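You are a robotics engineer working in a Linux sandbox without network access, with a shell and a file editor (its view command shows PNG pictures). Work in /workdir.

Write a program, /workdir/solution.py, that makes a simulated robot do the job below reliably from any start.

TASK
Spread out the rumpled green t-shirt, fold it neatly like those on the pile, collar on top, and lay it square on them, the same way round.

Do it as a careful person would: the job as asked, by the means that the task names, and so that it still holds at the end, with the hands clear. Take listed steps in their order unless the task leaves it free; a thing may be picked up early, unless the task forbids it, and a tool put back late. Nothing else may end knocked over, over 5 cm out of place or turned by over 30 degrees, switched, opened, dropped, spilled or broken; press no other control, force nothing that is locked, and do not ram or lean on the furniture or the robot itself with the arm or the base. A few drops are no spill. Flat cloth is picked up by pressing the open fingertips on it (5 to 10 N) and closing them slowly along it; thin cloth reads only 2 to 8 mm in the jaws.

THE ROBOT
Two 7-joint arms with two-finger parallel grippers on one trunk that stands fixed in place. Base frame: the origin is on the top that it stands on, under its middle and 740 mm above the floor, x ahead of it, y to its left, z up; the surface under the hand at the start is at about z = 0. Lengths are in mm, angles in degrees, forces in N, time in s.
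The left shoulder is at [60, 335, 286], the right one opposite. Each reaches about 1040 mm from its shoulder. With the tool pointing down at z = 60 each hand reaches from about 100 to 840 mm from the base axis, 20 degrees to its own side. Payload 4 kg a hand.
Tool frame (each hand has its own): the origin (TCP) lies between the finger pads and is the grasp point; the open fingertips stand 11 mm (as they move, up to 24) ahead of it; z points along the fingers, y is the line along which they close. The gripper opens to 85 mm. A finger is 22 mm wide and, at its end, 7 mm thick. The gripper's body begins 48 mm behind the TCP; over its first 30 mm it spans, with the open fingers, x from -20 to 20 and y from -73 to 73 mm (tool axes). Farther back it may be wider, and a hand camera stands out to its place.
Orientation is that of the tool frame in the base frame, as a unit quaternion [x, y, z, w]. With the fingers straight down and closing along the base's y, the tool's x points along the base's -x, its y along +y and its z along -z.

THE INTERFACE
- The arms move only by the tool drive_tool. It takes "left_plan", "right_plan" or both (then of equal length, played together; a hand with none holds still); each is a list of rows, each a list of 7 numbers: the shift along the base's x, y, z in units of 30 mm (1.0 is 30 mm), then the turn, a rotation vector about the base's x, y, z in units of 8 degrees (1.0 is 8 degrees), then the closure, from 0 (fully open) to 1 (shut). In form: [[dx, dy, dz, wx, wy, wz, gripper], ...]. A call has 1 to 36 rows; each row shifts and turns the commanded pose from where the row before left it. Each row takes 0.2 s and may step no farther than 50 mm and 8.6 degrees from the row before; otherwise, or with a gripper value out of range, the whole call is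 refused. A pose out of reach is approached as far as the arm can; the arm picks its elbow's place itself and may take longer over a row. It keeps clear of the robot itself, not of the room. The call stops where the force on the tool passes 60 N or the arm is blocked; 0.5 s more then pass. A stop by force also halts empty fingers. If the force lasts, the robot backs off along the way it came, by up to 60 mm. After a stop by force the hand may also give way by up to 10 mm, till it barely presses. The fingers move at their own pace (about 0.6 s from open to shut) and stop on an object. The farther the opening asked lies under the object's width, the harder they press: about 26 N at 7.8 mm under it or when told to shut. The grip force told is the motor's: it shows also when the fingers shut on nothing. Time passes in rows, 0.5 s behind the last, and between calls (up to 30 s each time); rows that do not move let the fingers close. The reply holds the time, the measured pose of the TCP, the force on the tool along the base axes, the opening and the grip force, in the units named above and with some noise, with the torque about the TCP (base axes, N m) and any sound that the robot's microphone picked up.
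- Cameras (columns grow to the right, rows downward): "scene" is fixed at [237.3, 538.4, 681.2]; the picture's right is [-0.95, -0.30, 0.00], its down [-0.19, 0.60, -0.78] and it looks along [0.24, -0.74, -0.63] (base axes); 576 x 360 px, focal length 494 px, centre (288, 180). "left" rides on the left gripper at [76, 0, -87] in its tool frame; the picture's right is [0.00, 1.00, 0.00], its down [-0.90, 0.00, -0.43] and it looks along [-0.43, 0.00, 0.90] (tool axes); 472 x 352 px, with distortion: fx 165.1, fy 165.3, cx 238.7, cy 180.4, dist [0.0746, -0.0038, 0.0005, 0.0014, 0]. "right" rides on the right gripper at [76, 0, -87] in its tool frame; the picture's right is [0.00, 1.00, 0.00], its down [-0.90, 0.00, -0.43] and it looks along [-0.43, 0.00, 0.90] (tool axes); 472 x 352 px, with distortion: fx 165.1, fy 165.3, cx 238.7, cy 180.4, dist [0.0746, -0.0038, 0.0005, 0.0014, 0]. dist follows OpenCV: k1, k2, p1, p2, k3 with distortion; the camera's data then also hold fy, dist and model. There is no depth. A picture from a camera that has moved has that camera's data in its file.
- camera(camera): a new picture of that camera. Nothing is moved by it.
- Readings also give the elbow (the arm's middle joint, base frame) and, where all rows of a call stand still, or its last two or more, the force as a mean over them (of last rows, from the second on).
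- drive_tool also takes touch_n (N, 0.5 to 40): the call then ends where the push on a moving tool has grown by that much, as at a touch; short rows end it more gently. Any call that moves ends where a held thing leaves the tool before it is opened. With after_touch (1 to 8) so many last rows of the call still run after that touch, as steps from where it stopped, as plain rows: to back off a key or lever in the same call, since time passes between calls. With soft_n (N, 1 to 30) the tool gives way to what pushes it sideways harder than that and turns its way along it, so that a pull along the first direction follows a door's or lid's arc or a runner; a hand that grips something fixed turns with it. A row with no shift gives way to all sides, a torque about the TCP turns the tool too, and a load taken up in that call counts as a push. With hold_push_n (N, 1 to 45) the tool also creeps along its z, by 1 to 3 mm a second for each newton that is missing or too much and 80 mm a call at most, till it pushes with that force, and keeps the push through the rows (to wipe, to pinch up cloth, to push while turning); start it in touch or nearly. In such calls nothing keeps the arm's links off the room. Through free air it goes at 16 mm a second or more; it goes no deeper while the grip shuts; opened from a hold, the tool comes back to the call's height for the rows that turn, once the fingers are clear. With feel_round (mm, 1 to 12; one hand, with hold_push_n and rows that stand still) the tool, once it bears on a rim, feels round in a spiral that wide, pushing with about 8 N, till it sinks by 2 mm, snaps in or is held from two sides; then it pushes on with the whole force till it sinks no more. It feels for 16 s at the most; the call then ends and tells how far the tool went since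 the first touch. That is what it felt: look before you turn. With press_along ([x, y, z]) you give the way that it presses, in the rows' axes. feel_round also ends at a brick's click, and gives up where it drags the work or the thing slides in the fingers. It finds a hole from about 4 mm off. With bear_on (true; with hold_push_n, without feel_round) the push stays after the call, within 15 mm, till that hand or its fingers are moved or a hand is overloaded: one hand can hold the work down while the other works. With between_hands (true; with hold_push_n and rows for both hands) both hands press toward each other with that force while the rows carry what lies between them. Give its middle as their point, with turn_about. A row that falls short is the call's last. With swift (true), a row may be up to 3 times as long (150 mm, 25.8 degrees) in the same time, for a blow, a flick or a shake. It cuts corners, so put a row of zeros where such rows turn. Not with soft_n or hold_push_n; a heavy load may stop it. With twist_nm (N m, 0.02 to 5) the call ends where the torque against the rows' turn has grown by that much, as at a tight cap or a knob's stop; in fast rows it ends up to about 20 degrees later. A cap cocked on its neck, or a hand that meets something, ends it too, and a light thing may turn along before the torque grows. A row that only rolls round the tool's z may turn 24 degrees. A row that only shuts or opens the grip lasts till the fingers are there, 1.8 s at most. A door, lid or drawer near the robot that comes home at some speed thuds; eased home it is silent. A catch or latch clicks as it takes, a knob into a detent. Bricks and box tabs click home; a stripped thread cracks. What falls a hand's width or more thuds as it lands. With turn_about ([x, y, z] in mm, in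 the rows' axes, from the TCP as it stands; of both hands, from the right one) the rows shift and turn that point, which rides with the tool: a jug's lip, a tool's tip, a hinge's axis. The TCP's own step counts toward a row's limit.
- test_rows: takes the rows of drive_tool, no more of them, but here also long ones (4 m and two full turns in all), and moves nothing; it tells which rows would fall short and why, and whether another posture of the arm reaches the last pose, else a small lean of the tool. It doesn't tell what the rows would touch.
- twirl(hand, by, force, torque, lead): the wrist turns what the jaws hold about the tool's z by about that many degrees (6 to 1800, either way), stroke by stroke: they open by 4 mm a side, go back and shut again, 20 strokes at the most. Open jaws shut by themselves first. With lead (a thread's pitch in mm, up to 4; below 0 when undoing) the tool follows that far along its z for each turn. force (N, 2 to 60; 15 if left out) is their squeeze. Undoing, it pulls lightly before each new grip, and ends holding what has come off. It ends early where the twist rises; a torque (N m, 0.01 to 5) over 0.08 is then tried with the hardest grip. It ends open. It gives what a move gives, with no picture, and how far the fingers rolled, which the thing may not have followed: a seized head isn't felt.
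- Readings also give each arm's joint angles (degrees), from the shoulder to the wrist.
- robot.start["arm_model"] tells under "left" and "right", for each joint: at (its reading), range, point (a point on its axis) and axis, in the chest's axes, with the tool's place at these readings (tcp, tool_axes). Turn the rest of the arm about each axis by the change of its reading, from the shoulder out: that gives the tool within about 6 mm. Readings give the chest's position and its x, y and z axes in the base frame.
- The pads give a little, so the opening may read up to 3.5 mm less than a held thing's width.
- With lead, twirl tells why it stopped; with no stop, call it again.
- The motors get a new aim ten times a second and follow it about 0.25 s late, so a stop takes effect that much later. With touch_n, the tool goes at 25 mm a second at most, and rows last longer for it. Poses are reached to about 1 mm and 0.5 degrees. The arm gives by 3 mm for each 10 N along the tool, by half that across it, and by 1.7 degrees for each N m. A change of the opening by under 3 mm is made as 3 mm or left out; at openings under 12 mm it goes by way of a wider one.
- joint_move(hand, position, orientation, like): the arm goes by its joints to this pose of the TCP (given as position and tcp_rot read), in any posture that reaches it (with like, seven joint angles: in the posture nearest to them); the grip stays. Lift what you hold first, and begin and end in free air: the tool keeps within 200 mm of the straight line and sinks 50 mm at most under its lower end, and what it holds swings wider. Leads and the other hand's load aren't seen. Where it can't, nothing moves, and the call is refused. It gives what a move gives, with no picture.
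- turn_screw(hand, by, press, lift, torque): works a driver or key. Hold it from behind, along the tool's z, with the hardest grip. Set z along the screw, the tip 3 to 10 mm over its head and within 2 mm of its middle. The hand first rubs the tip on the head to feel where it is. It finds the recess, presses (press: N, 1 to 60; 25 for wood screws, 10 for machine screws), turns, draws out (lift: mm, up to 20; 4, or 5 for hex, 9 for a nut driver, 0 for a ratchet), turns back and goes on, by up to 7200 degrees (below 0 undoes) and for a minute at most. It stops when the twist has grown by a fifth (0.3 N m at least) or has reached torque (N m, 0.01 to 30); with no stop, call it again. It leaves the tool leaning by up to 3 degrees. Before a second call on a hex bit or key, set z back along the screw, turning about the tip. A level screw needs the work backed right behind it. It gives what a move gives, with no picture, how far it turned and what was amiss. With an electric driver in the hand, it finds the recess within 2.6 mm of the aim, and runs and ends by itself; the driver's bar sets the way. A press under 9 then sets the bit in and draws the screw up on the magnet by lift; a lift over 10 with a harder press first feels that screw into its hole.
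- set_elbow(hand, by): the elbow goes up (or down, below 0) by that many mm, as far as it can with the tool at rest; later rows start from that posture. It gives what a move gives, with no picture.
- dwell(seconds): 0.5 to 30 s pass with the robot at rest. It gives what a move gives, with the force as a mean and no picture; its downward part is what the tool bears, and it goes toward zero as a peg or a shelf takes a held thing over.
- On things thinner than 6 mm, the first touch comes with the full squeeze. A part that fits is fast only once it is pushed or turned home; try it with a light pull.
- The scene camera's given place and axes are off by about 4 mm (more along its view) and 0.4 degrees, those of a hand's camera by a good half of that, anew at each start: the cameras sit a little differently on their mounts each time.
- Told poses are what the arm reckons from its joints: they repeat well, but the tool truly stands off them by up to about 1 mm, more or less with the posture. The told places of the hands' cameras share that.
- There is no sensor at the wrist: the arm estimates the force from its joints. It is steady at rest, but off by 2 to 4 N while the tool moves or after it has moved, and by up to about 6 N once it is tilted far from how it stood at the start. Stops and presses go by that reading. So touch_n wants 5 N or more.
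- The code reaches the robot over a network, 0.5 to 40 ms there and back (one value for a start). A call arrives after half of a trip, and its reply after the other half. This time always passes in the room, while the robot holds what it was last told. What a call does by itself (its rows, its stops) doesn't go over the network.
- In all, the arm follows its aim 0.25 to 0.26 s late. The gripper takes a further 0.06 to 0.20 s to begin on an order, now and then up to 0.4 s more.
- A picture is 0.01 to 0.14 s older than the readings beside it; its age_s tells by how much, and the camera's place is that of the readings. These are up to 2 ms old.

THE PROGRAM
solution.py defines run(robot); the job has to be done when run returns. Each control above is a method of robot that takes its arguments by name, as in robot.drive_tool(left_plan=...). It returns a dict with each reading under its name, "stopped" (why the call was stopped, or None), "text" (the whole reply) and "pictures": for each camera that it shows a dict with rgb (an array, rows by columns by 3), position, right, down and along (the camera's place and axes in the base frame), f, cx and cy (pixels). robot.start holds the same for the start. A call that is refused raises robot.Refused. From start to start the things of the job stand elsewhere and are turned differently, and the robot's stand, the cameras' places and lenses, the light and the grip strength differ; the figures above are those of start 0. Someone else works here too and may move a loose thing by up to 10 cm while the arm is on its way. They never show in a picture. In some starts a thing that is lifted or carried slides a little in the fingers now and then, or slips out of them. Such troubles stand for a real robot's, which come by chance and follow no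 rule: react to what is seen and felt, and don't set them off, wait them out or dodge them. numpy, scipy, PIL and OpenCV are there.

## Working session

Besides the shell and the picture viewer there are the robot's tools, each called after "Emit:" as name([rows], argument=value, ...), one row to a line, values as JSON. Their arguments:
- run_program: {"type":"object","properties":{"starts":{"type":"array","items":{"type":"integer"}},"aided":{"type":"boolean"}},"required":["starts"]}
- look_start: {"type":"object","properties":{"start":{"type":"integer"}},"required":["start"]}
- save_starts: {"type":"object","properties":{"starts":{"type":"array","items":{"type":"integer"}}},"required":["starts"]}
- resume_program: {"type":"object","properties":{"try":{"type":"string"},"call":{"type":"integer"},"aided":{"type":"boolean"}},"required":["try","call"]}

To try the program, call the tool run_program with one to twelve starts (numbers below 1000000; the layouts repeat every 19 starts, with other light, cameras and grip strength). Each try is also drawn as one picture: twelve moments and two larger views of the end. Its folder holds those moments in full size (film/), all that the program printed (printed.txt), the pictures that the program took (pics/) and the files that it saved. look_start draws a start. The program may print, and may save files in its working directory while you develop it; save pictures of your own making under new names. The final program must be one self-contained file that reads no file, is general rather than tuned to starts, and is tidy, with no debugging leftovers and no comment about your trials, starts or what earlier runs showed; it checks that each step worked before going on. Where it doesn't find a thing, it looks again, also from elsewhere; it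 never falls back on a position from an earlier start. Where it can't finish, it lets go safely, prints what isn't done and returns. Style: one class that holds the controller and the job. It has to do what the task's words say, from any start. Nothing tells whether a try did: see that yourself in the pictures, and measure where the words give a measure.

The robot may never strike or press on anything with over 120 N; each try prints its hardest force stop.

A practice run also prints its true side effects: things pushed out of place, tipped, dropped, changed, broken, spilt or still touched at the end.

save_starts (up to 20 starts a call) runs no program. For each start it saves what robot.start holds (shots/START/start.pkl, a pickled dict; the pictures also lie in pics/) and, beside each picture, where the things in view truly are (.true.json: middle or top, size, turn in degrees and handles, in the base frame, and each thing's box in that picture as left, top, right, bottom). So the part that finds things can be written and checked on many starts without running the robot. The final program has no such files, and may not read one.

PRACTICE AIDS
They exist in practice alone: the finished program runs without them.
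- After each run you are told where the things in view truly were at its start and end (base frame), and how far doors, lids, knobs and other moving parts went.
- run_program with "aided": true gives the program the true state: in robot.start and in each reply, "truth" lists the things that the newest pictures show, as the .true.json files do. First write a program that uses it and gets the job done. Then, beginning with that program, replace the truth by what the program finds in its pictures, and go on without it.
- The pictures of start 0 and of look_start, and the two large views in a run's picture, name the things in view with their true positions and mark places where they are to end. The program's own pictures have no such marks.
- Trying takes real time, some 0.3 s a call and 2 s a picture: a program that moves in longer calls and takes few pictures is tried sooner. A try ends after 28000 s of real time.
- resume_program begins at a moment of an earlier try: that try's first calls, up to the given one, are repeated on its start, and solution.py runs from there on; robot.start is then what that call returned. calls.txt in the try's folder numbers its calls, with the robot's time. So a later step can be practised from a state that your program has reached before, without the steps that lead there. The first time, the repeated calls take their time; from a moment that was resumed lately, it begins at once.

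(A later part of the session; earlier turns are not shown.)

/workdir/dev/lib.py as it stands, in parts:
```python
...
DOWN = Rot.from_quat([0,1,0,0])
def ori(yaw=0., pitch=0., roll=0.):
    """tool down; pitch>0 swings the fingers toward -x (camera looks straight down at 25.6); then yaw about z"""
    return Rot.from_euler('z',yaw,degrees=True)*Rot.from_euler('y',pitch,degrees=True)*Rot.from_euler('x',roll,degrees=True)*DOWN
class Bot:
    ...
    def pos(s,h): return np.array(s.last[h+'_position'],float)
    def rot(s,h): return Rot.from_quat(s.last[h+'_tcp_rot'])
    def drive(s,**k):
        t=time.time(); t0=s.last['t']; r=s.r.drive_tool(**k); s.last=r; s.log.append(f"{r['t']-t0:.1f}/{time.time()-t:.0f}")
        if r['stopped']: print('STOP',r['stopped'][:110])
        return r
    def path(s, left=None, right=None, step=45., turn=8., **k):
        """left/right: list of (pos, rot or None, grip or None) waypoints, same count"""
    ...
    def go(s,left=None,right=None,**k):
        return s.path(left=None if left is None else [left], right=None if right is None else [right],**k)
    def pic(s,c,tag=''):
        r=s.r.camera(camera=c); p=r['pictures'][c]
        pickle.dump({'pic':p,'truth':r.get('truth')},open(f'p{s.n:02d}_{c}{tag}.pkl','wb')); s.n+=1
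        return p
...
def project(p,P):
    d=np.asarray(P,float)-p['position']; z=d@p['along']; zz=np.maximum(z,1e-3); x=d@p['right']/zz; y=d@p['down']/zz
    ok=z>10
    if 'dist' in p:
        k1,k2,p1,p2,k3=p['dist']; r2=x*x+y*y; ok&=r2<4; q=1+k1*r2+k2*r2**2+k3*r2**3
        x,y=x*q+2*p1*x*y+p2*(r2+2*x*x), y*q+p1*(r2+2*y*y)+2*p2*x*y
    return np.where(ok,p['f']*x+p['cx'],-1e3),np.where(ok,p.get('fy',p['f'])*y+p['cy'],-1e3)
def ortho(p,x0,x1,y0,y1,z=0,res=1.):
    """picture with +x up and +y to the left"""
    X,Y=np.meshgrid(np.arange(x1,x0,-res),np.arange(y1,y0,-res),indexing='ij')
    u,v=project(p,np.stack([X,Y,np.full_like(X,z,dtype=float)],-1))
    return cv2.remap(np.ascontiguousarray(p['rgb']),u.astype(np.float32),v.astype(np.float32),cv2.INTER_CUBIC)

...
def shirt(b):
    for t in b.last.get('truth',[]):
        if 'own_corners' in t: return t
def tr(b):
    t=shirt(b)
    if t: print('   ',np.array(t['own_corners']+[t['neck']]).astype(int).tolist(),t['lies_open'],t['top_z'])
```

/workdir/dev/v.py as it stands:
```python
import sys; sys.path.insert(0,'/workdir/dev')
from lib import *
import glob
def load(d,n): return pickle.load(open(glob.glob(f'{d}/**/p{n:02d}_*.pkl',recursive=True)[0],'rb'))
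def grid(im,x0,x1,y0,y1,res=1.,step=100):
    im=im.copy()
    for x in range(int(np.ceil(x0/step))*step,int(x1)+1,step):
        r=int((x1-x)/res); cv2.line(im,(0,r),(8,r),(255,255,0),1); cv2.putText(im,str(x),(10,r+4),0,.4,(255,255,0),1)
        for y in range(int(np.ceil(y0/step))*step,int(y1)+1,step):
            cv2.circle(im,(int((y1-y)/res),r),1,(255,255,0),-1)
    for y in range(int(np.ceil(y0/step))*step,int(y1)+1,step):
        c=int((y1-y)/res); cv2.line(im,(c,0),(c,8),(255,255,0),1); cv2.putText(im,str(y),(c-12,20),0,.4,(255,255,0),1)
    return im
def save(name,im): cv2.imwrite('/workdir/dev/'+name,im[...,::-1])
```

View /workdir/dev/a.png

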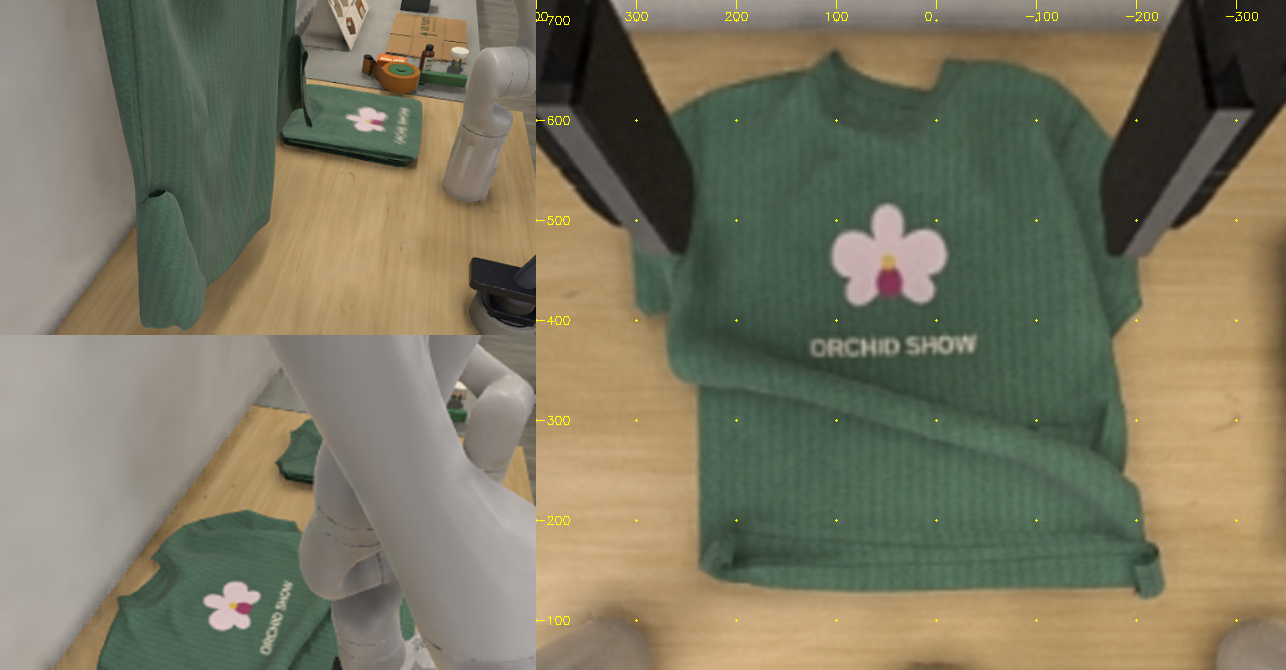

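```bash
cd /workdir
cat >> dev/lib.py <<'EOF'
def which(robot):
    p=np.array(robot.start['left_position']+robot.start['right_position'])
    d=[np.linalg.norm(p-np.array((lambda s:s['left_position']+s['right_position'])(pickle.load(open(f'/workdir/shots/{i}/start.pkl','rb'))))) for i in range(19)]
    return int(np.argmin(d))
def rumple_frame(b):
    T=shirt(b); a0=complex(598,60); b0=complex(339,-225); a=complex(*T['neck'][:2]); c=complex(*T['own_corners'][2][:2])
    k=(c-a)/(b0-a0); k/=abs(k)
    def f(x,y):
        z=a+k*(complex(x,y)-a0); return np.array([z.real,z.imag])
    return f,np.degrees(np.angle(k))
def extra(r):
    return [l for l in r['text'].split('\n') if not l.startswith(('t:','left_','right_','chest','left joints','right joints'))]
EOF
cat > solution.py <<'EOF'
import sys; sys.path.insert(0,'/workdir/dev')
from lib import *
V={0:(30,4,7,0),1:(45,4,7,0),2:(60,4,7,0),3:(45,1,7,0),4:(45,8,7,0),5:(20,4,7,0),6:(45,4,10,0),7:(45,4,5,0),8:(45,4,7,-30),9:(45,4,7,-45),10:(45,2,7,0),12:(30,8,7,0)}
def run(robot):
    b=Bot(robot); t=time.time(); k=which(robot); w,n,push,tilt=V[k]; print(V[k])
    f,ang=rumple_frame(b); g=1-w/85
    b.go(left=([330,400,300],))
    for (x,y,yaw) in [(310,-160,0),(535,-5,0),(330,80,-45)]:
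        p=f(x,y); R=ori(yaw,tilt)
        b.path(right=[([*p,110],R,g),([*p,(36 if y<50 else 44)-(4 if tilt else 0)],)])
        plan=[[0,0,0,0,0,0,g]]*4+[[0.004*(-1)**i,0,0,0,0,0,g+(1-g)*(i+1)/n] for i in range(n)]+[[0,0,0,0,0,0,1]]
        r=b.drive(right_plan=plan,hold_push_n=push,press_along=[0,0,-1]); b.g['right']=1
        s=f"z{r['right_position'][2]} F{r['right_contact_force'][2]} w{r['right_width']} g{r['right_grasp_force']}"
        if k==0: print(extra(r))
        r=b.go(right=([*p,100],)); print(s,'->',r['right_width'],r['right_grasp_force'],shirt(b)['top_z'],shirt(b)['lies_open'])
        b.pic('right')
        b.path(right=[([*p,50],),(None,None,g),(None,),([*p,110],)])
    print(b.log, int(time.time()-t))
EOF
```

```text
(no output)
```

Emit:
run_program(starts=[0,1,2,3,4,5,6,7,8,9,10,12], aided=true)

```text
start 0: the program ran to its end; ended at 29 s after 16 calls; force stops 0; side effects: none; picture: runs/005_start0/film.png
truly, at the start (base frame, mm): green t-shirt middle [368.0, 57.0, 9.0], its own corners (two of the hem, then the upper outer ends) [[257.0, -39.0, 10.0], [419.0, -54.0, 38.0], [339.0, -225.0, 1.0], [268.0, 67.0, 7.0]], the middle of its top edge [598.0, 60.0, 2.0], 39% lying open; folded green t-shirt middle [345.0, -491.0, 29.0], turned -89.0 degrees; folded green t-shirt middle [363.0, -498.0, 9.0], turned -91.0 degrees
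truly, at the end (base frame, mm): green t-shirt middle [373.0, 30.0, 10.0], its own corners (two of the hem, then the upper outer ends) [[254.0, -49.0, 11.0], [425.0, -68.0, 34.0], [349.0, -227.0, 14.0], [273.0, 39.0, 6.0]], the middle of its top edge [589.0, 12.0, 2.0], 36% lying open
(30, 4, 7, 0)
[]
z26.5 F5.9 w2.0 g16.8 -> 1.7 16.2 79.0 0.37
[]
z26.4 F7.6 w2.0 g24.2 -> 2.0 23.7 77.0 0.35
[]
z31.4 F7.1 w0.0 g17.2 -> 0.0 17.4 60.0 0.36
['4.0/4', '2.5/3', '2.7/39', '0.9/20', '2.1/30', '2.4/6', '2.7/45', '0.9/17', '2.2/29', '2.1/8', '3.3/60', '1.0/13', '2.1/16'] 293

start 1: the program ran to its end; ended at 35 s after 16 calls; force stops 0; side effects: none; picture: runs/005_start1/film.png
truly, at the start (base frame, mm): green t-shirt middle [357.0, -19.0, 9.0], its own corners (two of the hem, then the upper outer ends) [[294.0, -151.0, 10.0], [449.0, -99.0, 38.0], [445.0, -288.0, 1.0], [262.0, -50.0, 7.0]], the middle of its top edge [566.0, 78.0, 2.0], 39% lying open; folded green t-shirt middle [395.0, -491.0, 29.0], turned -89.0 degrees; folded green t-shirt middle [413.0, -498.0, 9.0], turned -91.0 degrees
truly, at the end (base frame, mm): green t-shirt middle [373.0, -17.0, 11.0], its own corners (two of the hem, then the upper outer ends) [[289.0, -118.0, 10.0], [459.0, -76.0, 40.0], [485.0, -262.0, 1.0], [277.0, -51.0, 6.0]], the middle of its top edge [571.0, 26.0, 2.0], 35% lying open
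(45, 4, 7, 0)
z26.9 F2.0 w0.0 g23.5 -> 0.0 23.8 62.0 0.39
z26.9 F7.5 w3.6 g31.1 -> 3.6 31.0 92.0 0.35
z32.3 F6.9 w2.8 g7.6 -> 2.8 7.8 83.0 0.35
['4.1/4', '1.9/2', '2.5/25', '1.1/9', '2.1/2', '2.3/3', '4.1/65', '0.9/18', '2.1/35', '2.1/7', '8.9/143', '0.9/13', '2.1/22'] 352

start 2: the program ran to its end; ended at 40 s after 16 calls; force stops 0; side effects: none; picture: runs/005_start2/film.png
truly, at the start (base frame, mm): green t-shirt middle [388.0, 4.0, 9.0], its own corners (two of the hem, then the upper outer ends) [[342.0, -135.0, 10.0], [489.0, -65.0, 38.0], [507.0, -253.0, 1.0], [298.0, -38.0, 7.0]], the middle of its top edge [585.0, 124.0, 2.0], 39% lying open; folded green t-shirt middle [395.0, -491.0, 29.0], turned -89.0 degrees; folded green t-shirt middle [413.0, -498.0, 9.0], turned -91.0 degrees
truly, at the end (base frame, mm): green t-shirt middle [410.0, -15.0, 11.0], its own corners (two of the hem, then the upper outer ends) [[337.0, -113.0, 10.0], [494.0, -58.0, 25.0], [532.0, -242.0, 1.0], [322.0, -60.0, 6.0]], the middle of its top edge [600.0, 43.0, 8.0], 34% lying open
(60, 4, 7, 0)
z26.2 F7.1 w3.2 g37.0 -> 3.2 36.0 91.0 0.35
z26.9 F7.1 w5.6 g5.9 -> 3.5 36.9 89.0 0.34
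z32.5 F6.1 w3.5 g36.6 -> 3.5 37.1 101.0 0.34
['4.1/4', '2.9/3', '3.5/57', '1.7/29', '2.5/40', '2.4/8', '9.5/144', '1.4/19', '2.4/22', '2.1/6', '4.4/61', '0.9/11', '2.2/17'] 426

start 3: the program ran to its end; ended at 29 s after 16 calls; force stops 0; side effects: none; picture: runs/005_start3/film.png
truly, at the start (base frame, mm): green t-shirt middle [306.0, -22.0, 9.0], its own corners (two of the hem, then the upper outer ends) [[229.0, -146.0, 10.0], [388.0, -112.0, 38.0], [363.0, -299.0, 1.0], [209.0, -42.0, 7.0]], the middle of its top edge [525.0, 50.0, 2.0], 39% lying open; folded green t-shirt middle [345.0, -541.0, 29.0], turned -89.0 degrees; folded green t-shirt middle [363.0, -548.0, 9.0], turned -91.0 degrees
truly, at the end (base frame, mm): green t-shirt middle [306.0, -22.0, 9.0], its own corners (two of the hem, then the upper outer ends) [[226.0, -143.0, 10.0], [387.0, -111.0, 38.0], [363.0, -299.0, 1.0], [208.0, -42.0, 7.0]], the middle of its top edge [525.0, 50.0, 2.0], 39% lying open
(45, 1, 7, 0)
z27.7 F1.6 w0.0 g31.3 -> 0.0 31.3 62.0 0.39
z26.9 F1.6 w0.0 g29.7 -> 0.0 30.0 62.0 0.39
z32.0 F6.5 w0.0 g31.9 -> 0.0 32.2 62.0 0.39
['4.5/5', '2.3/3', '2.1/21', '0.9/7', '2.2/3', '2.3/3', '2.2/23', '1.1/11', '2.5/2', '2.3/7', '3.3/47', '0.9/16', '2.2/8'] 160

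start 4: the program ran to its end; ended at 37 s after 16 calls; force stops 0; side effects: none; picture: runs/005_start4/film.png
truly, at the start (base frame, mm): green t-shirt middle [353.0, 100.0, 9.0], its own corners (two of the hem, then the upper outer ends) [[284.0, -29.0, 10.0], [441.0, 16.0, 38.0], [427.0, -173.0, 1.0], [257.0, 73.0, 7.0]], the middle of its top edge [567.0, 186.0, 2.0], 39% lying open; folded green t-shirt middle [395.0, -391.0, 29.0], turned -89.0 degrees; folded green t-shirt middle [413.0, -398.0, 9.0], turned -91.0 degrees
truly, at the end (base frame, mm): green t-shirt middle [367.0, 83.0, 11.0], its own corners (two of the hem, then the upper outer ends) [[273.0, -13.0, 10.0], [447.0, 21.0, 31.0], [438.0, -156.0, 19.0], [268.0, 54.0, 5.0]], the middle of its top edge [568.0, 116.0, 2.0], 35% lying open
(45, 8, 7, 0)
z26.2 F7.6 w2.1 g26.8 -> 2.1 26.2 81.0 0.37
z26.1 F7.0 w6.9 g3.8 -> 3.7 27.7 89.0 0.34
z31.9 F7.5 w2.3 g27.7 -> 2.3 27.7 98.0 0.35
['1.1/1', '1.8/2', '4.9/76', '0.9/17', '2.1/24', '2.5/3', '8.9/144', '1.4/20', '1.9/18', '2.1/5', '5.8/81', '1.0/12', '2.1/17'] 423

start 5: the program ran to its end; ended at 28 s after 16 calls; force stops 0; side effects: none; picture: runs/005_start5/film.png
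truly, at the start (base frame, mm): green t-shirt middle [390.0, -33.0, 9.0], its own corners (two of the hem, then the upper outer ends) [[303.0, -150.0, 10.0], [465.0, -130.0, 38.0], [423.0, -314.0, 1.0], [291.0, -45.0, 7.0]], the middle of its top edge [615.0, 19.0, 2.0], 39% lying open; folded green t-shirt middle [395.0, -541.0, 29.0], turned -89.0 degrees; folded green t-shirt middle [413.0, -548.0, 9.0], turned -91.0 degrees
truly, at the end (base frame, mm): green t-shirt middle [389.0, -48.0, 9.0], its own corners (two of the hem, then the upper outer ends) [[290.0, -153.0, 10.0], [456.0, -133.0, 31.0], [413.0, -319.0, 9.0], [291.0, -61.0, 6.0]], the middle of its top edge [612.0, -2.0, 2.0], 38% lying open
(20, 4, 7, 0)
z26.7 F6.7 w1.2 g23.1 -> 0.8 23.0 74.0 0.37
STOP stopped in row 2 (right hand): the held thing left the tool; the commanded pose is now the measured one
z26.8 F6.3 w0.0 g18.2 -> 0.0 18.8 62.0 0.38
z31.9 F6.1 w0.0 g14.5 -> 0.0 14.8 62.0 0.38
['3.8/4', '2.2/7', '3.6/61', '0.9/18', '1.9/27', '2.4/9', '3.3/55', '1.0/12', '1.7/2', '2.1/6', '2.5/37', '0.9/13', '2.1/6'] 260

start 6: the program ran to its end; ended at 33 s after 16 calls; force stops 0; side effects: none; picture: runs/005_start6/film.png
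truly, at the start (base frame, mm): green t-shirt middle [377.0, 4.0, 9.0], its own corners (two of the hem, then the upper outer ends) [[340.0, -137.0, 10.0], [483.0, -58.0, 38.0], [513.0, -244.0, 1.0], [290.0, -44.0, 7.0]], the middle of its top edge [566.0, 137.0, 2.0], 39% lying open
truly, at the end (base frame, mm): green t-shirt middle [398.0, -7.0, 11.0], its own corners (two of the hem, then the upper outer ends) [[334.0, -114.0, 10.0], [489.0, -48.0, 31.0], [529.0, -222.0, 1.0], [312.0, -60.0, 6.0]], the middle of its top edge [578.0, 64.0, 2.0], 34% lying open
(45, 4, 10, 0)
z26.2 F9.5 w3.2 g23.1 -> 2.8 22.8 84.0 0.36
z25.7 F10.2 w3.7 g23.0 -> 3.7 23.0 93.0 0.34
z31.9 F9.9 w3.2 g23.3 -> 3.2 22.9 93.0 0.34
['4.0/5', '2.2/2', '3.9/67', '0.9/21', '2.4/33', '2.5/4', '3.9/65', '1.0/16', '1.9/21', '2.2/6', '4.7/69', '0.9/13', '2.2/24'] 352

start 7: the program ran to its end; ended at 46 s after 16 calls; force stops 0; side effects: none; picture: runs/005_start7/film.png
truly, at the start (base frame, mm): green t-shirt middle [379.0, 38.0, 9.0], its own corners (two of the hem, then the upper outer ends) [[282.0, -72.0, 10.0], [445.0, -65.0, 38.0], [388.0, -245.0, 1.0], [279.0, 34.0, 7.0]], the middle of its top edge [607.0, 72.0, 2.0], 39% lying open; folded green t-shirt middle [395.0, -491.0, 29.0], turned -89.0 degrees; folded green t-shirt middle [413.0, -498.0, 9.0], turned -91.0 degrees
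truly, at the end (base frame, mm): green t-shirt middle [393.0, 33.0, 10.0], its own corners (two of the hem, then the upper outer ends) [[305.0, -58.0, 26.0], [456.0, -46.0, 35.0], [418.0, -240.0, 1.0], [291.0, 30.0, 6.0]], the middle of its top edge [613.0, 41.0, 2.0], 36% lying open
(45, 4, 5, 0)
z26.3 F5.4 w0.4 g0.0 -> 0.4 0.0 62.0 0.39
z26.6 F4.9 w2.9 g9.8 -> 2.9 9.7 90.0 0.36
z32.6 F4.7 w2.4 g6.7 -> 2.0 7.1 82.0 0.36
['3.9/4', '2.2/3', '7.9/109', '0.9/8', '2.2/2', '2.4/3', '8.3/127', '1.1/16', '2.1/23', '2.1/5', '9.7/114', '0.9/9', '2.2/15'] 443

start 8: the program ran to its end; ended at 39 s after 16 calls; force stops 0; side effects: none; picture: runs/005_start8/film.png
truly, at the start (base frame, mm): green t-shirt middle [356.0, 41.0, 9.0], its own corners (two of the hem, then the upper outer ends) [[294.0, -92.0, 10.0], [449.0, -38.0, 38.0], [446.0, -227.0, 1.0], [261.0, 9.0, 7.0]], the middle of its top edge [564.0, 140.0, 2.0], 39% lying open
truly, at the end (base frame, mm): green t-shirt middle [372.0, 22.0, 11.0], its own corners (two of the hem, then the upper outer ends) [[292.0, -69.0, 10.0], [454.0, -31.0, 28.0], [465.0, -210.0, 1.0], [279.0, -14.0, 6.0]], the middle of its top edge [558.0, 65.0, 1.0], 34% lying open
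(45, 4, 7, -30)
z28.1 F8.0 w3.1 g22.8 -> 2.7 22.8 87.0 0.36
z28.4 F8.8 w3.1 g23.0 -> 2.7 22.9 88.0 0.34
z33.4 F6.9 w4.3 g4.3 -> 3.9 3.6 89.0 0.34
['4.4/5', '5.0/11', '4.3/71', '1.0/20', '2.2/29', '2.3/7', '3.3/53', '0.9/14', '2.1/24', '2.1/6', '8.8/142', '0.9/10', '2.1/16'] 414

start 9: the program ran to its end; ended at 44 s after 16 calls; force stops 0; side effects: none; picture: runs/005_start9/film.png
truly, at the start (base frame, mm): green t-shirt middle [406.0, 117.0, 9.0], its own corners (two of the hem, then the upper outer ends) [[323.0, -4.0, 10.0], [484.0, 23.0, 38.0], [450.0, -163.0, 1.0], [307.0, 101.0, 7.0]], the middle of its top edge [628.0, 178.0, 2.0], 39% lying open; folded green t-shirt middle [395.0, -391.0, 29.0], turned -89.0 degrees
truly, at the end (base frame, mm): green t-shirt middle [419.0, 91.0, 11.0], its own corners (two of the hem, then the upper outer ends) [[324.0, -2.0, 10.0], [488.0, 32.0, 23.0], [465.0, -145.0, 1.0], [322.0, 71.0, 6.0]], the middle of its top edge [626.0, 109.0, 2.0], 34% lying open
(45, 4, 7, -45)
z26.4 F6.6 w3.1 g8.4 -> 2.9 7.5 89.0 0.36
z25.9 F6.4 w3.1 g9.6 -> 3.1 10.3 85.0 0.34
z31.4 F7.1 w4.7 g9.0 -> 4.7 8.4 89.0 0.33
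['1.1/1', '4.1/8', '7.9/137', '0.9/17', '2.1/31', '2.5/8', '7.9/101', '1.6/20', '2.7/21', '2.3/7', '8.1/107', '0.9/10', '2.2/12'] 485

start 10: the program ran to its end; ended at 41 s after 16 calls; force stops 0; side effects: none; picture: runs/005_start10/film.png
truly, at the start (base frame, mm): green t-shirt middle [402.0, 8.0, 9.0], its own corners (two of the hem, then the upper outer ends) [[371.0, -136.0, 10.0], [510.0, -50.0, 38.0], [548.0, -235.0, 1.0], [317.0, -44.0, 7.0]], the middle of its top edge [585.0, 148.0, 2.0], 39% lying open; folded green t-shirt middle [395.0, -491.0, 29.0], turned -89.0 degrees; folded green t-shirt middle [413.0, -498.0, 9.0], turned -91.0 degrees
truly, at the end (base frame, mm): green t-shirt middle [422.0, -7.0, 11.0], its own corners (two of the hem, then the upper outer ends) [[364.0, -121.0, 10.0], [510.0, -41.0, 24.0], [576.0, -226.0, 2.0], [339.0, -61.0, 6.0]], the middle of its top edge [585.0, 52.0, 2.0], 34% lying open
(45, 2, 7, 0)
z26.5 F6.8 w4.6 g6.4 -> 4.2 5.2 87.0 0.36
z26.6 F6.6 w4.6 g7.8 -> 4.6 6.7 87.0 0.34
z32.7 F6.8 w4.6 g5.3 -> 4.2 4.6 90.0 0.35
['3.6/4', '1.9/2', '7.1/116', '1.0/19', '2.1/27', '2.4/6', '7.2/113', '0.9/13', '2.2/19', '2.1/5', '7.5/94', '1.0/10', '2.1/17'] 451

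start 12: the program ran to its end; ended at 37 s after 16 calls; force stops 0; side effects: none; picture: runs/005_start12/film.png
truly, at the start (base frame, mm): green t-shirt middle [434.0, 36.0, 9.0], its own corners (two of the hem, then the upper outer ends) [[335.0, -73.0, 10.0], [499.0, -68.0, 38.0], [440.0, -248.0, 1.0], [335.0, 33.0, 7.0]], the middle of its top edge [663.0, 67.0, 2.0], 39% lying open; folded green t-shirt middle [395.0, -491.0, 29.0], turned -89.0 degrees; folded green t-shirt middle [413.0, -498.0, 9.0], turned -91.0 degrees
truly, at the end (base frame, mm): green t-shirt middle [444.0, 13.0, 10.0], its own corners (two of the hem, then the upper outer ends) [[333.0, -74.0, 11.0], [505.0, -67.0, 24.0], [448.0, -246.0, 12.0], [342.0, 10.0, 6.0]], the middle of its top edge [660.0, 16.0, 2.0], 36% lying open
(30, 8, 7, 0)
z26.6 F7.0 w1.9 g27.1 -> 1.7 26.7 78.0 0.37
z26.4 F7.1 w2.4 g24.5 -> 1.9 23.8 78.0 0.35
z31.7 F7.0 w1.2 g42.7 -> 1.2 42.8 73.0 0.36
['3.6/4', '2.9/3', '3.3/67', '0.9/32', '2.3/46', '3.1/9', '3.3/49', '1.0/13', '2.0/23', '2.1/5', '9.5/126', '0.9/12', '2.3/16'] 411
```

```bash
cd /workdir/dev
python3 -c "
from v import *
ims=[]
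for s,n in ((6,0),(9,0),(0,1)):
    ims.append(load(f'../runs/005_start{s}',n)['pic']['rgb'][40:300,36:436])
top=np.hstack(ims)
f=[cv2.imread(sorted(glob.glob(f'../runs/005_start{s}/film/*'))[-1])[...,::-1] for s in (4,9)]
print(f[0].shape)
f=[cv2.resize(i,(600,375)) for i in f]
save('a.png',np.vstack([top,np.hstack(f)]))
"
```

```text
(400, 640, 3)
```

View /workdir/dev/a.png

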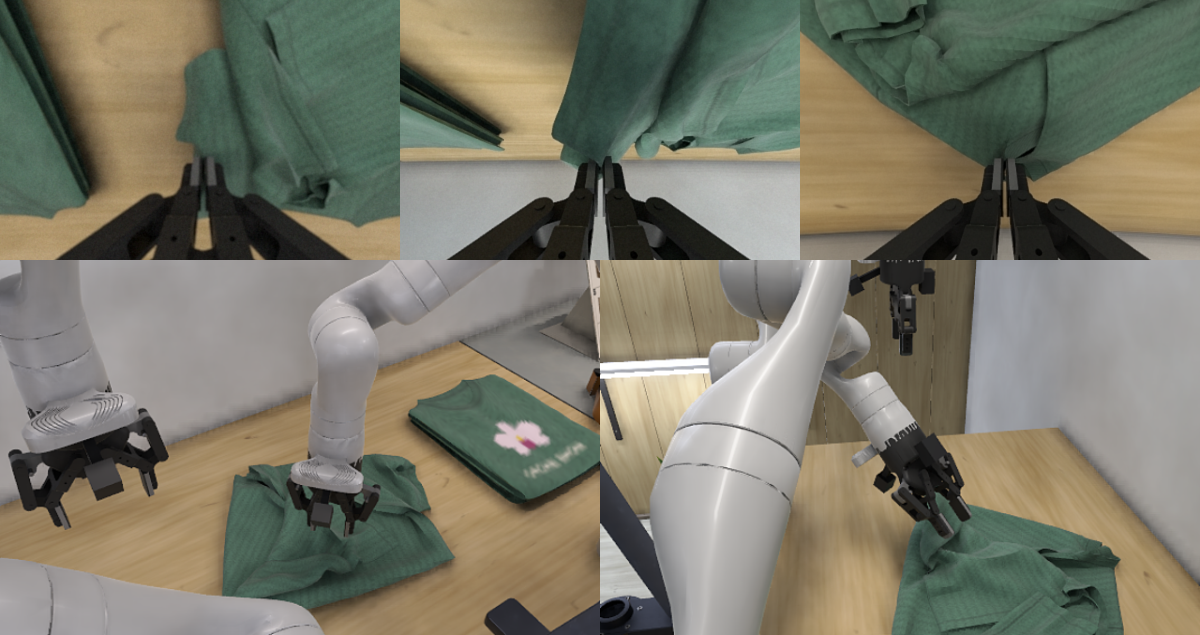

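```bash
cd /workdir
cat >> dev/lib.py <<'EOF'
def tool(az, tilt, flip=False):
    """wrist leans toward azimuth az, closing axis horizontal; camera on the upper side unless flip"""
    return Rot.from_euler('z',az,degrees=True)*Rot.from_euler('y',tilt,degrees=True)*Rot.from_euler('z',0 if flip else 180,degrees=True)*DOWN
def test(b,left=None,right=None):
    plan={}
    for h,w in (('left',left),('right',right)):
        if w is None: continue
        p0,R0=b.pos(h),b.rot(h); rows=[]
        for p,R in w:
            R=R0 if R is None else R
            rows.append([*((np.array(p)-p0)/30),*(np.degrees((R*R0.inv()).as_rotvec())/8),b.g[h]]); p0,R0=np.array(p,float),R
        plan[h+'_plan']=[[float(x) for x in q] for q in rows]
    try: r=b.r.test_rows(**plan); return r
    except Exception as e: return {'text':'REFUSED '+str(e)}
EOF
cat > solution.py <<'EOF'
import sys; sys.path.insert(0,'/workdir/dev')
from lib import *
def run(robot):
    b=Bot(robot); t=time.time()
    r=test(b,left=[([400,100,400],ori(0)),([560,-440,400],ori(-57,-55)),([220,-440,60],ori(-78,-45))],right=[([450,-500,400],ori(0)),([560,-640,400],ori(-20,-30)),([220,-640,60],ori(-45,0))])
    print({k:v for k,v in r.items() if k!='truth'}); print(time.time()-t)
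    r=test(b,left=[([400,100,400],ori(0)),([560,-440,400],ori(0,0))]); print({k:v for k,v in r.items() if k!='truth'})
    r=test(b,left=[([400,100,400],ori(0)),([484,-200,310],ori(0,0))]); print(r['text'])
    for nm,L,R in [('beta',[([400,200,700],ori(0,-55)),([560,-250,700],ori(-45,-60)),([560,430,40],ori(0,-15))],[([400,-200,700],ori(0,-55)),([230,-250,700],ori(45,-60)),([230,430,40],ori(80,-35))]),
                   ('beta2',[([400,200,700],ori(0,-55)),([560,-250,700],ori(-45,-60)),([560,430,40],ori(0,-15))],[([400,-200,700],ori(0,-55)),([230,-250,700],ori(90,-60)),([230,430,40],ori(90,-35))]),
                   ('alpha',[([400,200,700],ori(0,-55)),([230,370,700],ori(-45,-60)),([230,-280,40],ori(-80,-25))],[([400,-200,700],ori(0,-55)),([560,370,700],ori(55,-85)),([560,-280,40],ori(0,-15))]),
                   ('x',[([400,200,700],ori(0,-55)),([130,140,700],ori(-60,-50)),([640,140,40],ori(0,-25))],[([400,-200,700],ori(0,-55)),([130,-140,700],ori(60,-50)),([640,-140,40],ori(0,-25))]),
                   ('hemx',[([300,200,300],ori(0)),([80,200,40],ori(0,35))],[([300,-200,300],ori(0)),([80,-200,40],ori(0,35))])]:
        print(nm,test(b,left=L,right=R)['text'])
    print(time.time()-t)
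EOF
```

```text
(no output)
```

Emit:
run_program(starts=[0])

```text
start 0: the program ran to its end; ended at 0 s after 8 calls; force stops 0; side effects: none; picture: runs/006_start0/film.png
truly, at the start (base frame, mm): green t-shirt middle [368.0, 57.0, 9.0], its own corners (two of the hem, then the upper outer ends) [[257.0, -39.0, 10.0], [419.0, -54.0, 38.0], [339.0, -225.0, 1.0], [268.0, 67.0, 7.0]], the middle of its top edge [598.0, 60.0, 2.0], 39% lying open; folded green t-shirt middle [345.0, -491.0, 29.0], turned -89.0 degrees; folded green t-shirt middle [363.0, -498.0, 9.0], turned -91.0 degrees
truly, at the end (base frame, mm): green t-shirt middle [368.0, 57.0, 9.0], its own corners (two of the hem, then the upper outer ends) [[257.0, -39.0, 10.0], [419.0, -54.0, 38.0], [339.0, -225.0, 1.0], [268.0, 67.0, 7.0]], the middle of its top edge [598.0, 60.0, 2.0], 39% lying open; folded green t-shirt middle [345.0, -491.0, 29.0], turned -89.0 degrees; folded green t-shirt middle [363.0, -498.0, 9.0], turned -91.0 degrees
{'stopped': None, 'text': 'every row is in reach', 'every row is in reach': '', 'pictures': {}}
0.3379628658294678
{'stopped': None, 'text': 'left hand would fall short: row 2 (row 2: joint 6 at its end (1 is at the shoulder); short by 342.0 mm and 0.0 degrees; no clear posture reaches the last pose from here)', 'left hand would fall short': 'row 2 (row 2: joint 6 at its end (1 is at the shoulder); short by 342.0 mm and 0.0 degrees; no clear posture reaches the last pose from here)', 'pictures': {}}
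left hand would fall short: row 2 (row 2: the arm would meet the other arm; short by 56.0 mm and 0.0 degrees; no clear posture reaches the last pose from here; it does with the tool turned by [-11.0, -11.0, 0.0] degrees about the base axes)
beta left hand would fall short: row 2 (row 2: joint 4 at its end (1 is at the shoulder); short by 39.0 mm and 4.0 degrees; another posture of the arm reaches the last pose)
beta2 left hand would fall short: row 2 (row 2: joint 4 at its end (1 is at the shoulder); short by 40.0 mm and 4.0 degrees; another posture of the arm reaches the last pose)
alpha left hand would fall short: row 3 (row 3: joint 7 at its end (1 is at the shoulder); short by 302.0 mm and 16.0 degrees; another posture of the arm reaches the last pose)
x every row is in reach
hemx every row is in reach
6.182676792144775
```

```bash
cd /workdir
cat > dev/mo.py <<'EOF'
import numpy as np, cv2, pickle, time, os
from scipy.spatial.transform import Rotation as Rot
from lib import project, ortho, shirt, tr, rumple_frame, which
DOWN=Rot.from_quat([0,1,0,0]); HANDS=('left','right'); SIDE={'left':1,'right':-1}
def unit(a): a=np.radians(a); return np.array([np.cos(a),np.sin(a)])
def az(v): return np.degrees(np.arctan2(v[1],v[0]))
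def attitude(lean,yaw): return Rot.from_rotvec([-lean[1],lean[0],0],degrees=True)*Rot.from_euler('z',yaw,degrees=True)*DOWN
def claim(tag):
    os.makedirs('/tmp/claims',exist_ok=True)
    for i in range(99):
        try: os.close(os.open(f'/tmp/claims/{tag}_{i}',os.O_CREAT|os.O_EXCL)); return i
        except FileExistsError: pass
class Mo:
    def __init__(s,robot,wall=695.):
        s.r=robot; s.last=robot.start; s.n=0; s.wall=wall; s.log=[]; s.q={}; s.t0=time.time()
        for h in HANDS:
            s.q[h]=np.array([0,0,0,0,0,0,robot.start[h+'_width'] if robot.start[h+'_width']>10 else 0.]); s.q[h][5]=0; s.sync(h,True)
    def sync(s,h,first=False):
        R=Rot.from_quat(s.last[h+'_tcp_rot']); up=-R.apply([0,0,1]); t=np.degrees(np.arccos(np.clip(up[2],-1,1)))
        lean=t*up[:2]/max(np.linalg.norm(up[:2]),1e-9); yaw=az(-(attitude(lean,0)*DOWN.inv()).inv().apply(R.apply([1,0,0]))[:2])
        ref=s.q[h][5]
        if first: ref=az(np.array(s.last[h+'_position'][:2])-[60,335*SIDE[h]])+SIDE[h]*(165-s.last[h+'_joint angles'][6])
        s.q[h][:6]=[*s.last[h+'_position'],*lean,yaw+360*round((ref-yaw)/360)]
    def stance(s,h,p,axis=None,bias=(0,0)):
        g=np.arange(-85,86,2.5)
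        L=np.stack(np.meshgrid(g,g),-1).reshape(-1,2) if axis is None else g[abs(g)<=50,None]*unit(axis)
        t=np.linalg.norm(L,axis=1)+1e-9; up=np.c_[L/t[:,None]*np.sin(np.radians(t))[:,None],np.cos(np.radians(t))]
        W=np.asarray(p,float)+310*up; v=W-[60,335*SIDE[h],286]; d=np.linalg.norm(v,axis=1); e=v/d[:,None]
        n=np.array([0,0,1])-e*e[:,2:]; n/=np.linalg.norm(n,axis=1)[:,None]+1e-9
        a=(420**2-314**2+d*d)/(2*d); E=e*a[:,None]+n*np.sqrt(np.maximum(420**2-a*a,0))[:,None]
        bend=np.degrees(np.arccos(np.clip(np.sum((E-v)*up,1)/np.linalg.norm(E-v,axis=1),-1,1)))
        pen=np.maximum(0,285-np.linalg.norm(v[:,:2],axis=1))+np.maximum(0,d-685)+5*np.maximum(0,bend-103)+2*np.maximum(0,W[:,0]+95-s.wall)+5*np.maximum(0,t-85)
        return L[np.argmin(np.linalg.norm(L-bias,axis=1)+2*pen)]
    def best_yaw(s,h,p,pleat,shift=0):
        mid=az(np.asarray(p[:2])-[60,335*SIDE[h]])+SIDE[h]*165+shift
        return pleat+180*round((mid-pleat)/180)
    def pose(s,h,p,yaw=None,w=None,lean=None,axis=None,bias=(0,0)):
        if lean is None: lean=s.stance(h,p,axis,bias)
        return np.array([*p,*lean,np.nan if yaw is None else yaw,np.nan if w is None else w],float)
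    def drive(s,**k):
        t0=s.last['t']; r=s.r.drive_tool(**k); s.last=r; s.log.append(round(r['t']-t0,1))
        if r['stopped']: print('STOP',r['stopped'][:100])
        return r
    def move(s,*way,step=45.,turn=8.,**k):
        """way: dicts hand->7-vector (nan = keep)"""
        hs=[h for h in HANDS if any(h in w for w in way)]; seq={h:[s.q[h].copy()] for h in hs}
        for w in way:
            tgt={h:np.where(np.isnan(w[h]),seq[h][-1],w[h]) if h in w else seq[h][-1] for h in hs}; n=1
            for h in hs:
                d=tgt[h]-seq[h][-1]; n=max(n,np.linalg.norm(d[:3])/w.get('step',step),np.linalg.norm(d[3:5])/turn+abs(d[5])/turn if np.linalg.norm(d[3:5])>1e-6 else abs(d[5])/(22 if not k.get('swift') else 24))
            n=int(np.ceil(n-1e-6))
            for h in hs: a=seq[h][-1]; seq[h]+=[a+(tgt[h]-a)*(j+1)/n for j in range(n)]
        N=len(seq[hs[0]])-1
        for a in range(0,N,36):
            b=min(N,a+36); plan={}
            for h in hs:
                plan[h+'_plan']=[[float(x) for x in (*(v[:3]-u[:3])/30,*(attitude(v[3:5],v[5])*attitude(u[3:5],u[5]).inv()).as_rotvec(degrees=True)/8,np.clip(1-v[6]/85,0,1))] for u,v in zip(seq[h][a:b],seq[h][a+1:b+1])]
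            r=s.drive(**plan,**k); bad=bool(r['stopped'])
            for h in hs:
                s.q[h]=seq[h][b].copy(); e=np.linalg.norm(s.q[h][:3]-r[h+'_position']); ea=np.degrees((attitude(s.q[h][3:5],s.q[h][5])*Rot.from_quat(r[h+'_tcp_rot']).inv()).magnitude())
                if e>15 or ea>6: bad=True; print('SHORT',h,s.q[h].round().tolist(),r[h+'_position'],round(ea),[int(j) for j in r[h+'_joint angles']],[l[:150] for l in r['text'].split('\n') if 'short' in l or 'row' in l])
            if bad:
                for h in hs: s.sync(h)
                return False
        return True
    def at(s,h,**k):
        q=np.full(7,np.nan)
        if 'z' in k: q[2]=k['z']
        if 'dz' in k: q[2]=s.q[h][2]+k['dz']
        if 'w' in k: q[6]=k['w']
        if 'yaw' in k: q[5]=k['yaw']
        return q
    def pinch(s,pts,w=45.,push=9.,z0=38.,hover=110.,rows=4):
        """pts: hand -> (xy, pleat azimuth[, bias[, yaw shift]])"""
        P={}
        for h,a in pts.items():
            xy,pl=a[:2]; bias=a[2] if len(a)>2 else (0,0)
            P[h]=s.pose(h,[*xy,z0],s.best_yaw(h,xy,pl,a[3] if len(a)>3 else 0),w,axis=pl,bias=bias)
        mid={h:np.r_[(s.q[h][:3]+P[h][:3])/2+[0,0,30],s.q[h][3:5],P[h][5],w] for h in P}
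        for h in P: mid[h][2]=max(mid[h][2],hover)
        spin=[{h:np.r_[[np.nan]*5,P[h][5],w] for h in P}] if all(np.linalg.norm(s.q[h][3:5])<1e-6 for h in P) else []
        if not s.move(*spin,{h:P[h]+[0,0,hover-z0,0,0,0,0] for h in P},P): return False
        g=1-w/85; plan=[[0,0,0,0,0,0,g]]*5+[[0.004*(-1)**i,0,0,0,0,0,g+(1-g)*(i+1)/rows] for i in range(rows)]+[[0,0,0,0,0,0,1]]
        r=s.drive(**{h+'_plan':plan for h in P},hold_push_n=push,press_along=[0,0,-1])
        for h in P: s.q[h][2]=r[h+'_position'][2]-2; s.q[h][6]=0
        print('pinch',*[f"{h[0]} z{r[h+'_position'][2]} F{r[h+'_contact_force'][2]} w{r[h+'_width']} lean{P[h][3:6].round()}" for h in P]); return True
    def widths(s): return [s.last[h+'_width'] for h in HANDS]
    def pic(s,c,tag=''):
        r=s.r.camera(camera=c); p=r['pictures'][c]
        pickle.dump({'pic':p,'truth':r.get('truth')},open(f'p{s.n:02d}_{c}{tag}.pkl','wb')); s.n+=1
        return p
    def look(s,xs=(380,380),ys=(230,-170),z=420):
        s.move({h:np.array([x,y,z,-20,0,180*SIDE[h],85.]) for h,x,y in zip(HANDS,xs,ys)})
        s.pic('left'); s.pic('right'); tr(s)
    def done(s): print('calls',s.log,'real',int(time.time()-s.t0))
EOF
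cat > dev/ex.py <<'EOF'
from mo import *
def hem_hold(m):
    f,a=rumple_frame(m)
    m.pinch({'left':(f(279,-12),a,-18*unit(a)),'right':(f(405,-62),a,18*unit(a))},w=36,z0=44)
    yl,yr=m.q['left'][5],m.q['right'][5]
    m.move({'left':m.pose('left',[*f(275,10),150],bias=(-15,15)),'right':m.pose('right',[*f(385,-90),170],bias=(15,-15))},
           {'left':m.pose('left',[330,190,330]),'right':m.pose('right',[330,-190,330])},
           {'left':m.pose('left',[380,195,720]),'right':m.pose('right',[380,-195,720])}); print(m.widths()); tr(m)
def shoulder_hold(m,right,left,span,drop=0,w=36):
    f,a=rumple_frame(m)
    m.pinch({'left':(f(*left),a+95,22*unit(a+95)),'right':(f(*right),a+45,-22*unit(a+45))},w=w,z0=38)
    c=f(500,20)
    m.move({'left':m.pose('left',[*f(*left),110],bias=(0,22)),'right':m.pose('right',[*f(*right),110],bias=(-10,-20))},
           {'left':m.pose('left',[440,c[1]+span/2,300],bias=(0,12)),'right':m.pose('right',[440,c[1]-span/2,300-drop],bias=(0,-12))},
           {'left':m.pose('left',[400,span/2,700],bias=(0,12)),'right':m.pose('right',[400,-span/2,700-drop],bias=(0,-12))}); print(m.widths()); tr(m)
def pair(m,c,z,head,span,drop=0,dyaw=None,bias=12,**k):
    """hands on a line through c; head = azimuth from right hand to left hand"""
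    out={}
    for h in HANDS:
        o=SIDE[h]*unit(head); p=np.asarray(c,float)+o*span/2+(drop*np.array(k.get('back',(0,0))) if h=='right' else 0)
        out[h]=m.pose(h,[*p,z-(drop if h=='right' and 'back' not in k else 0)],None if dyaw is None else m.q[h][5]+dyaw,bias=bias*o)
    return out
def let_go(m,w=45,hs=HANDS):
    m.move({h:m.at(h,w=w) for h in hs},{},{h:m.at(h,dz=90) for h in hs})
def lay_y(m,span,x0=410,y0=-290,y1=390,z0=700,drop=0):
    m.move(pair(m,(400,-100),z0,45,span,drop,-45),pair(m,(x0,y0),z0,0,span,drop,-90))
    m.move(pair(m,(x0,y0+(y1-y0)*.3),z0*.66,0,span,drop),pair(m,(x0,y0+(y1-y0)*.65),z0*.33,0,span,drop,back=(0,-.6)),pair(m,(x0,y1),36,0,span,drop,back=(0,-1)),step=40); print(m.widths())
    let_go(m)
def lay_x(m,span,xa,xb,y=0,z0=700,drop=0):
    m.move(pair(m,(xa,y),z0,90,span,drop))
    m.move(pair(m,(xa+(xb-xa)*.35,y),z0*.62,90,span,drop),pair(m,(xa+(xb-xa)*.7,y),z0*.3,90,span,drop,back=(-.6,0)),pair(m,(xb,y),36,90,span,drop,back=(-1,0)),step=40); print(m.widths())
    let_go(m)
def frame(m):
    T=shirt(m); C=np.array(T['own_corners'])[:,:2]; hem=C[:2].mean(0); u=np.array(T['neck'][:2])-hem
    l=C[0]-C[1]; l/=np.linalg.norm(l); u-=l*(u@l); u/=np.linalg.norm(u)
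    return (lambda lat,v: hem+u*(v+680)+np.array([-u[1],u[0]])*lat),u
def under_fold(m,sgn,lift=215,back=170,over=20,w=40,half=143):
    F,u=frame(m); d=sgn*np.array([-u[1],u[0]]); pts=sorted([F(sgn*half,-75),F(sgn*half,-650)],key=lambda p:-p[1]); P=dict(zip(HANDS,pts))
    m.pinch({h:(P[h],az(u)) for h in HANDS},w=w)
    e=(pts[0]-pts[1]); e/=np.linalg.norm(e)
    W=lambda o,z:{h:m.pose(h,[*(P[h]+d*o+SIDE[h]*e*4),z]) for h in HANDS}
    m.move(W(-20,100),W(-back,lift+24),{},{},step=35); m.pic('scene'); print(m.widths())
    m.move(W(over,32),step=25); let_go(m,w)
def top_fold(m,sgn,half=143,w=40):
    F,u=frame(m); d=sgn*np.array([-u[1],u[0]]); pts=sorted([(F(sgn*195,-655),195),(F(sgn*270,-220),270)],key=lambda p:-p[0][1]); P=dict(zip(HANDS,pts))
    m.pinch({h:(P[h][0],az(u)) for h in HANDS},w=w)
    W=lambda a:{h:m.pose(h,[*(P[h][0]-d*(P[h][1]-half)*(1-np.cos(a))),34+(P[h][1]-half)*.85*np.sin(a)]) for h in HANDS}
    m.move(*[W(np.pi*k/5) for k in range(1,6)],step=30); print(m.widths()); let_go(m,w)
EOF
cat > solution.py <<'EOF'
import sys; sys.path.insert(0,'/workdir/dev')
from ex import *
def run(robot):
    m=Mo(robot); k=claim('a'); print('variant',k)
    if k==0: hem_hold(m); lay_x(m,390,640,75,z0=700); m.look()
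    if k in(1,2,3):
        hem_hold(m); lay_y(m,390,y1=400); m.look()
        if k==1: under_fold(m,1); m.look(); under_fold(m,-1); m.look()
        if k==2: under_fold(m,-1,lift=240,back=210,over=0); m.look()
        if k==3: top_fold(m,-1); m.look()
    if k==4: shoulder_hold(m,(505,-48),(497,85),255); lay_y(m,255,z0=670,y1=380); m.look()
    if k==5: shoulder_hold(m,(505,-48),(497,85),255); lay_x(m,255,110,635,z0=650); m.look()
    if k==6: shoulder_hold(m,(375,-155),(485,85),400,drop=70); lay_y(m,400,z0=670,y1=380,drop=70); m.look()
    if k==7: shoulder_hold(m,(375,-155),(485,85),400,drop=70); lay_x(m,400,110,635,z0=650,drop=70); m.look()
    m.done()
EOF
cat >> dev/v.py <<'EOF'
def mosaic(pics,B=(-20,720,-400,520),z=5,res=2.):
    x0,x1,y0,y1=B; X,Y=np.meshgrid(np.arange(x1,x0,-res),np.arange(y1,y0,-res),indexing='ij'); P=np.stack([X,Y,np.full_like(X,z,dtype=float)],-1)
    best=np.full(X.shape,-1e9); out=np.zeros(X.shape+(3,),np.uint8)
    for p in pics:
        u,v=project(p,P); im=ortho(p,*B,z,res)
        m=np.ones((352,472),np.uint8); cv2.fillPoly(m,[np.array([[0,275],[128,238],[168,202],[188,202],[188,235],[170,285],[200,290],[285,290],[312,285],[294,235],[294,200],[314,200],[354,238],[472,275],[472,352],[0,352]])],0)
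        ok=cv2.remap(m,u.astype(np.float32),v.astype(np.float32),cv2.INTER_NEAREST)>0
        sc=np.where(ok,-np.linalg.norm(P[...,:2]-p['position'][:2],axis=-1),-1e9); sel=sc>best; out[sel]=im[sel]; best[sel]=sc[sel]
    return out
def looks(d):
    fs=sorted(glob.glob(d+'/p*_left*.pkl')); out=[]
    for f in fs:
        n=int(f.split('/')[-1][1:3]); g=glob.glob(f'{d}/p{n+1:02d}_right*.pkl')
        if g: out.append([pickle.load(open(x,'rb'))['pic'] for x in (f,g[0])])
    return out
def sheet(ims,cols,name='a.png'):
    h=max(i.shape[0] for i in ims); w=max(i.shape[1] for i in ims)
    ims=[cv2.copyMakeBorder(i,0,h-i.shape[0],0,w-i.shape[1],0) for i in ims]; ims+=[np.zeros_like(ims[0])]*(-len(ims)%cols)
    save(name,np.vstack([np.hstack(ims[i:i+cols]) for i in range(0,len(ims),cols)]))
def label(im,t):
    im=np.ascontiguousarray(im); cv2.putText(im,t,(4,im.shape[0]-6),0,.55,(255,0,0),2); return im
def allsheet(run,cols=4,res=2.3,B=(-20,720,-400,520)):
    ims=[]
    for d in sorted(glob.glob(f'/workdir/runs/{run}_*'),key=lambda d:open(d+'/printed.txt').read()[:12]):
        v=open(d+'/printed.txt').read().split('\n')[0][-10:]
        for i,ps in enumerate(looks(d)): ims.append(label(grid(mosaic(ps,B,res=res),*B,res,200),f'{v} #{i}'))
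    sheet(ims,cols)
EOF
```

```text
(no output)
```

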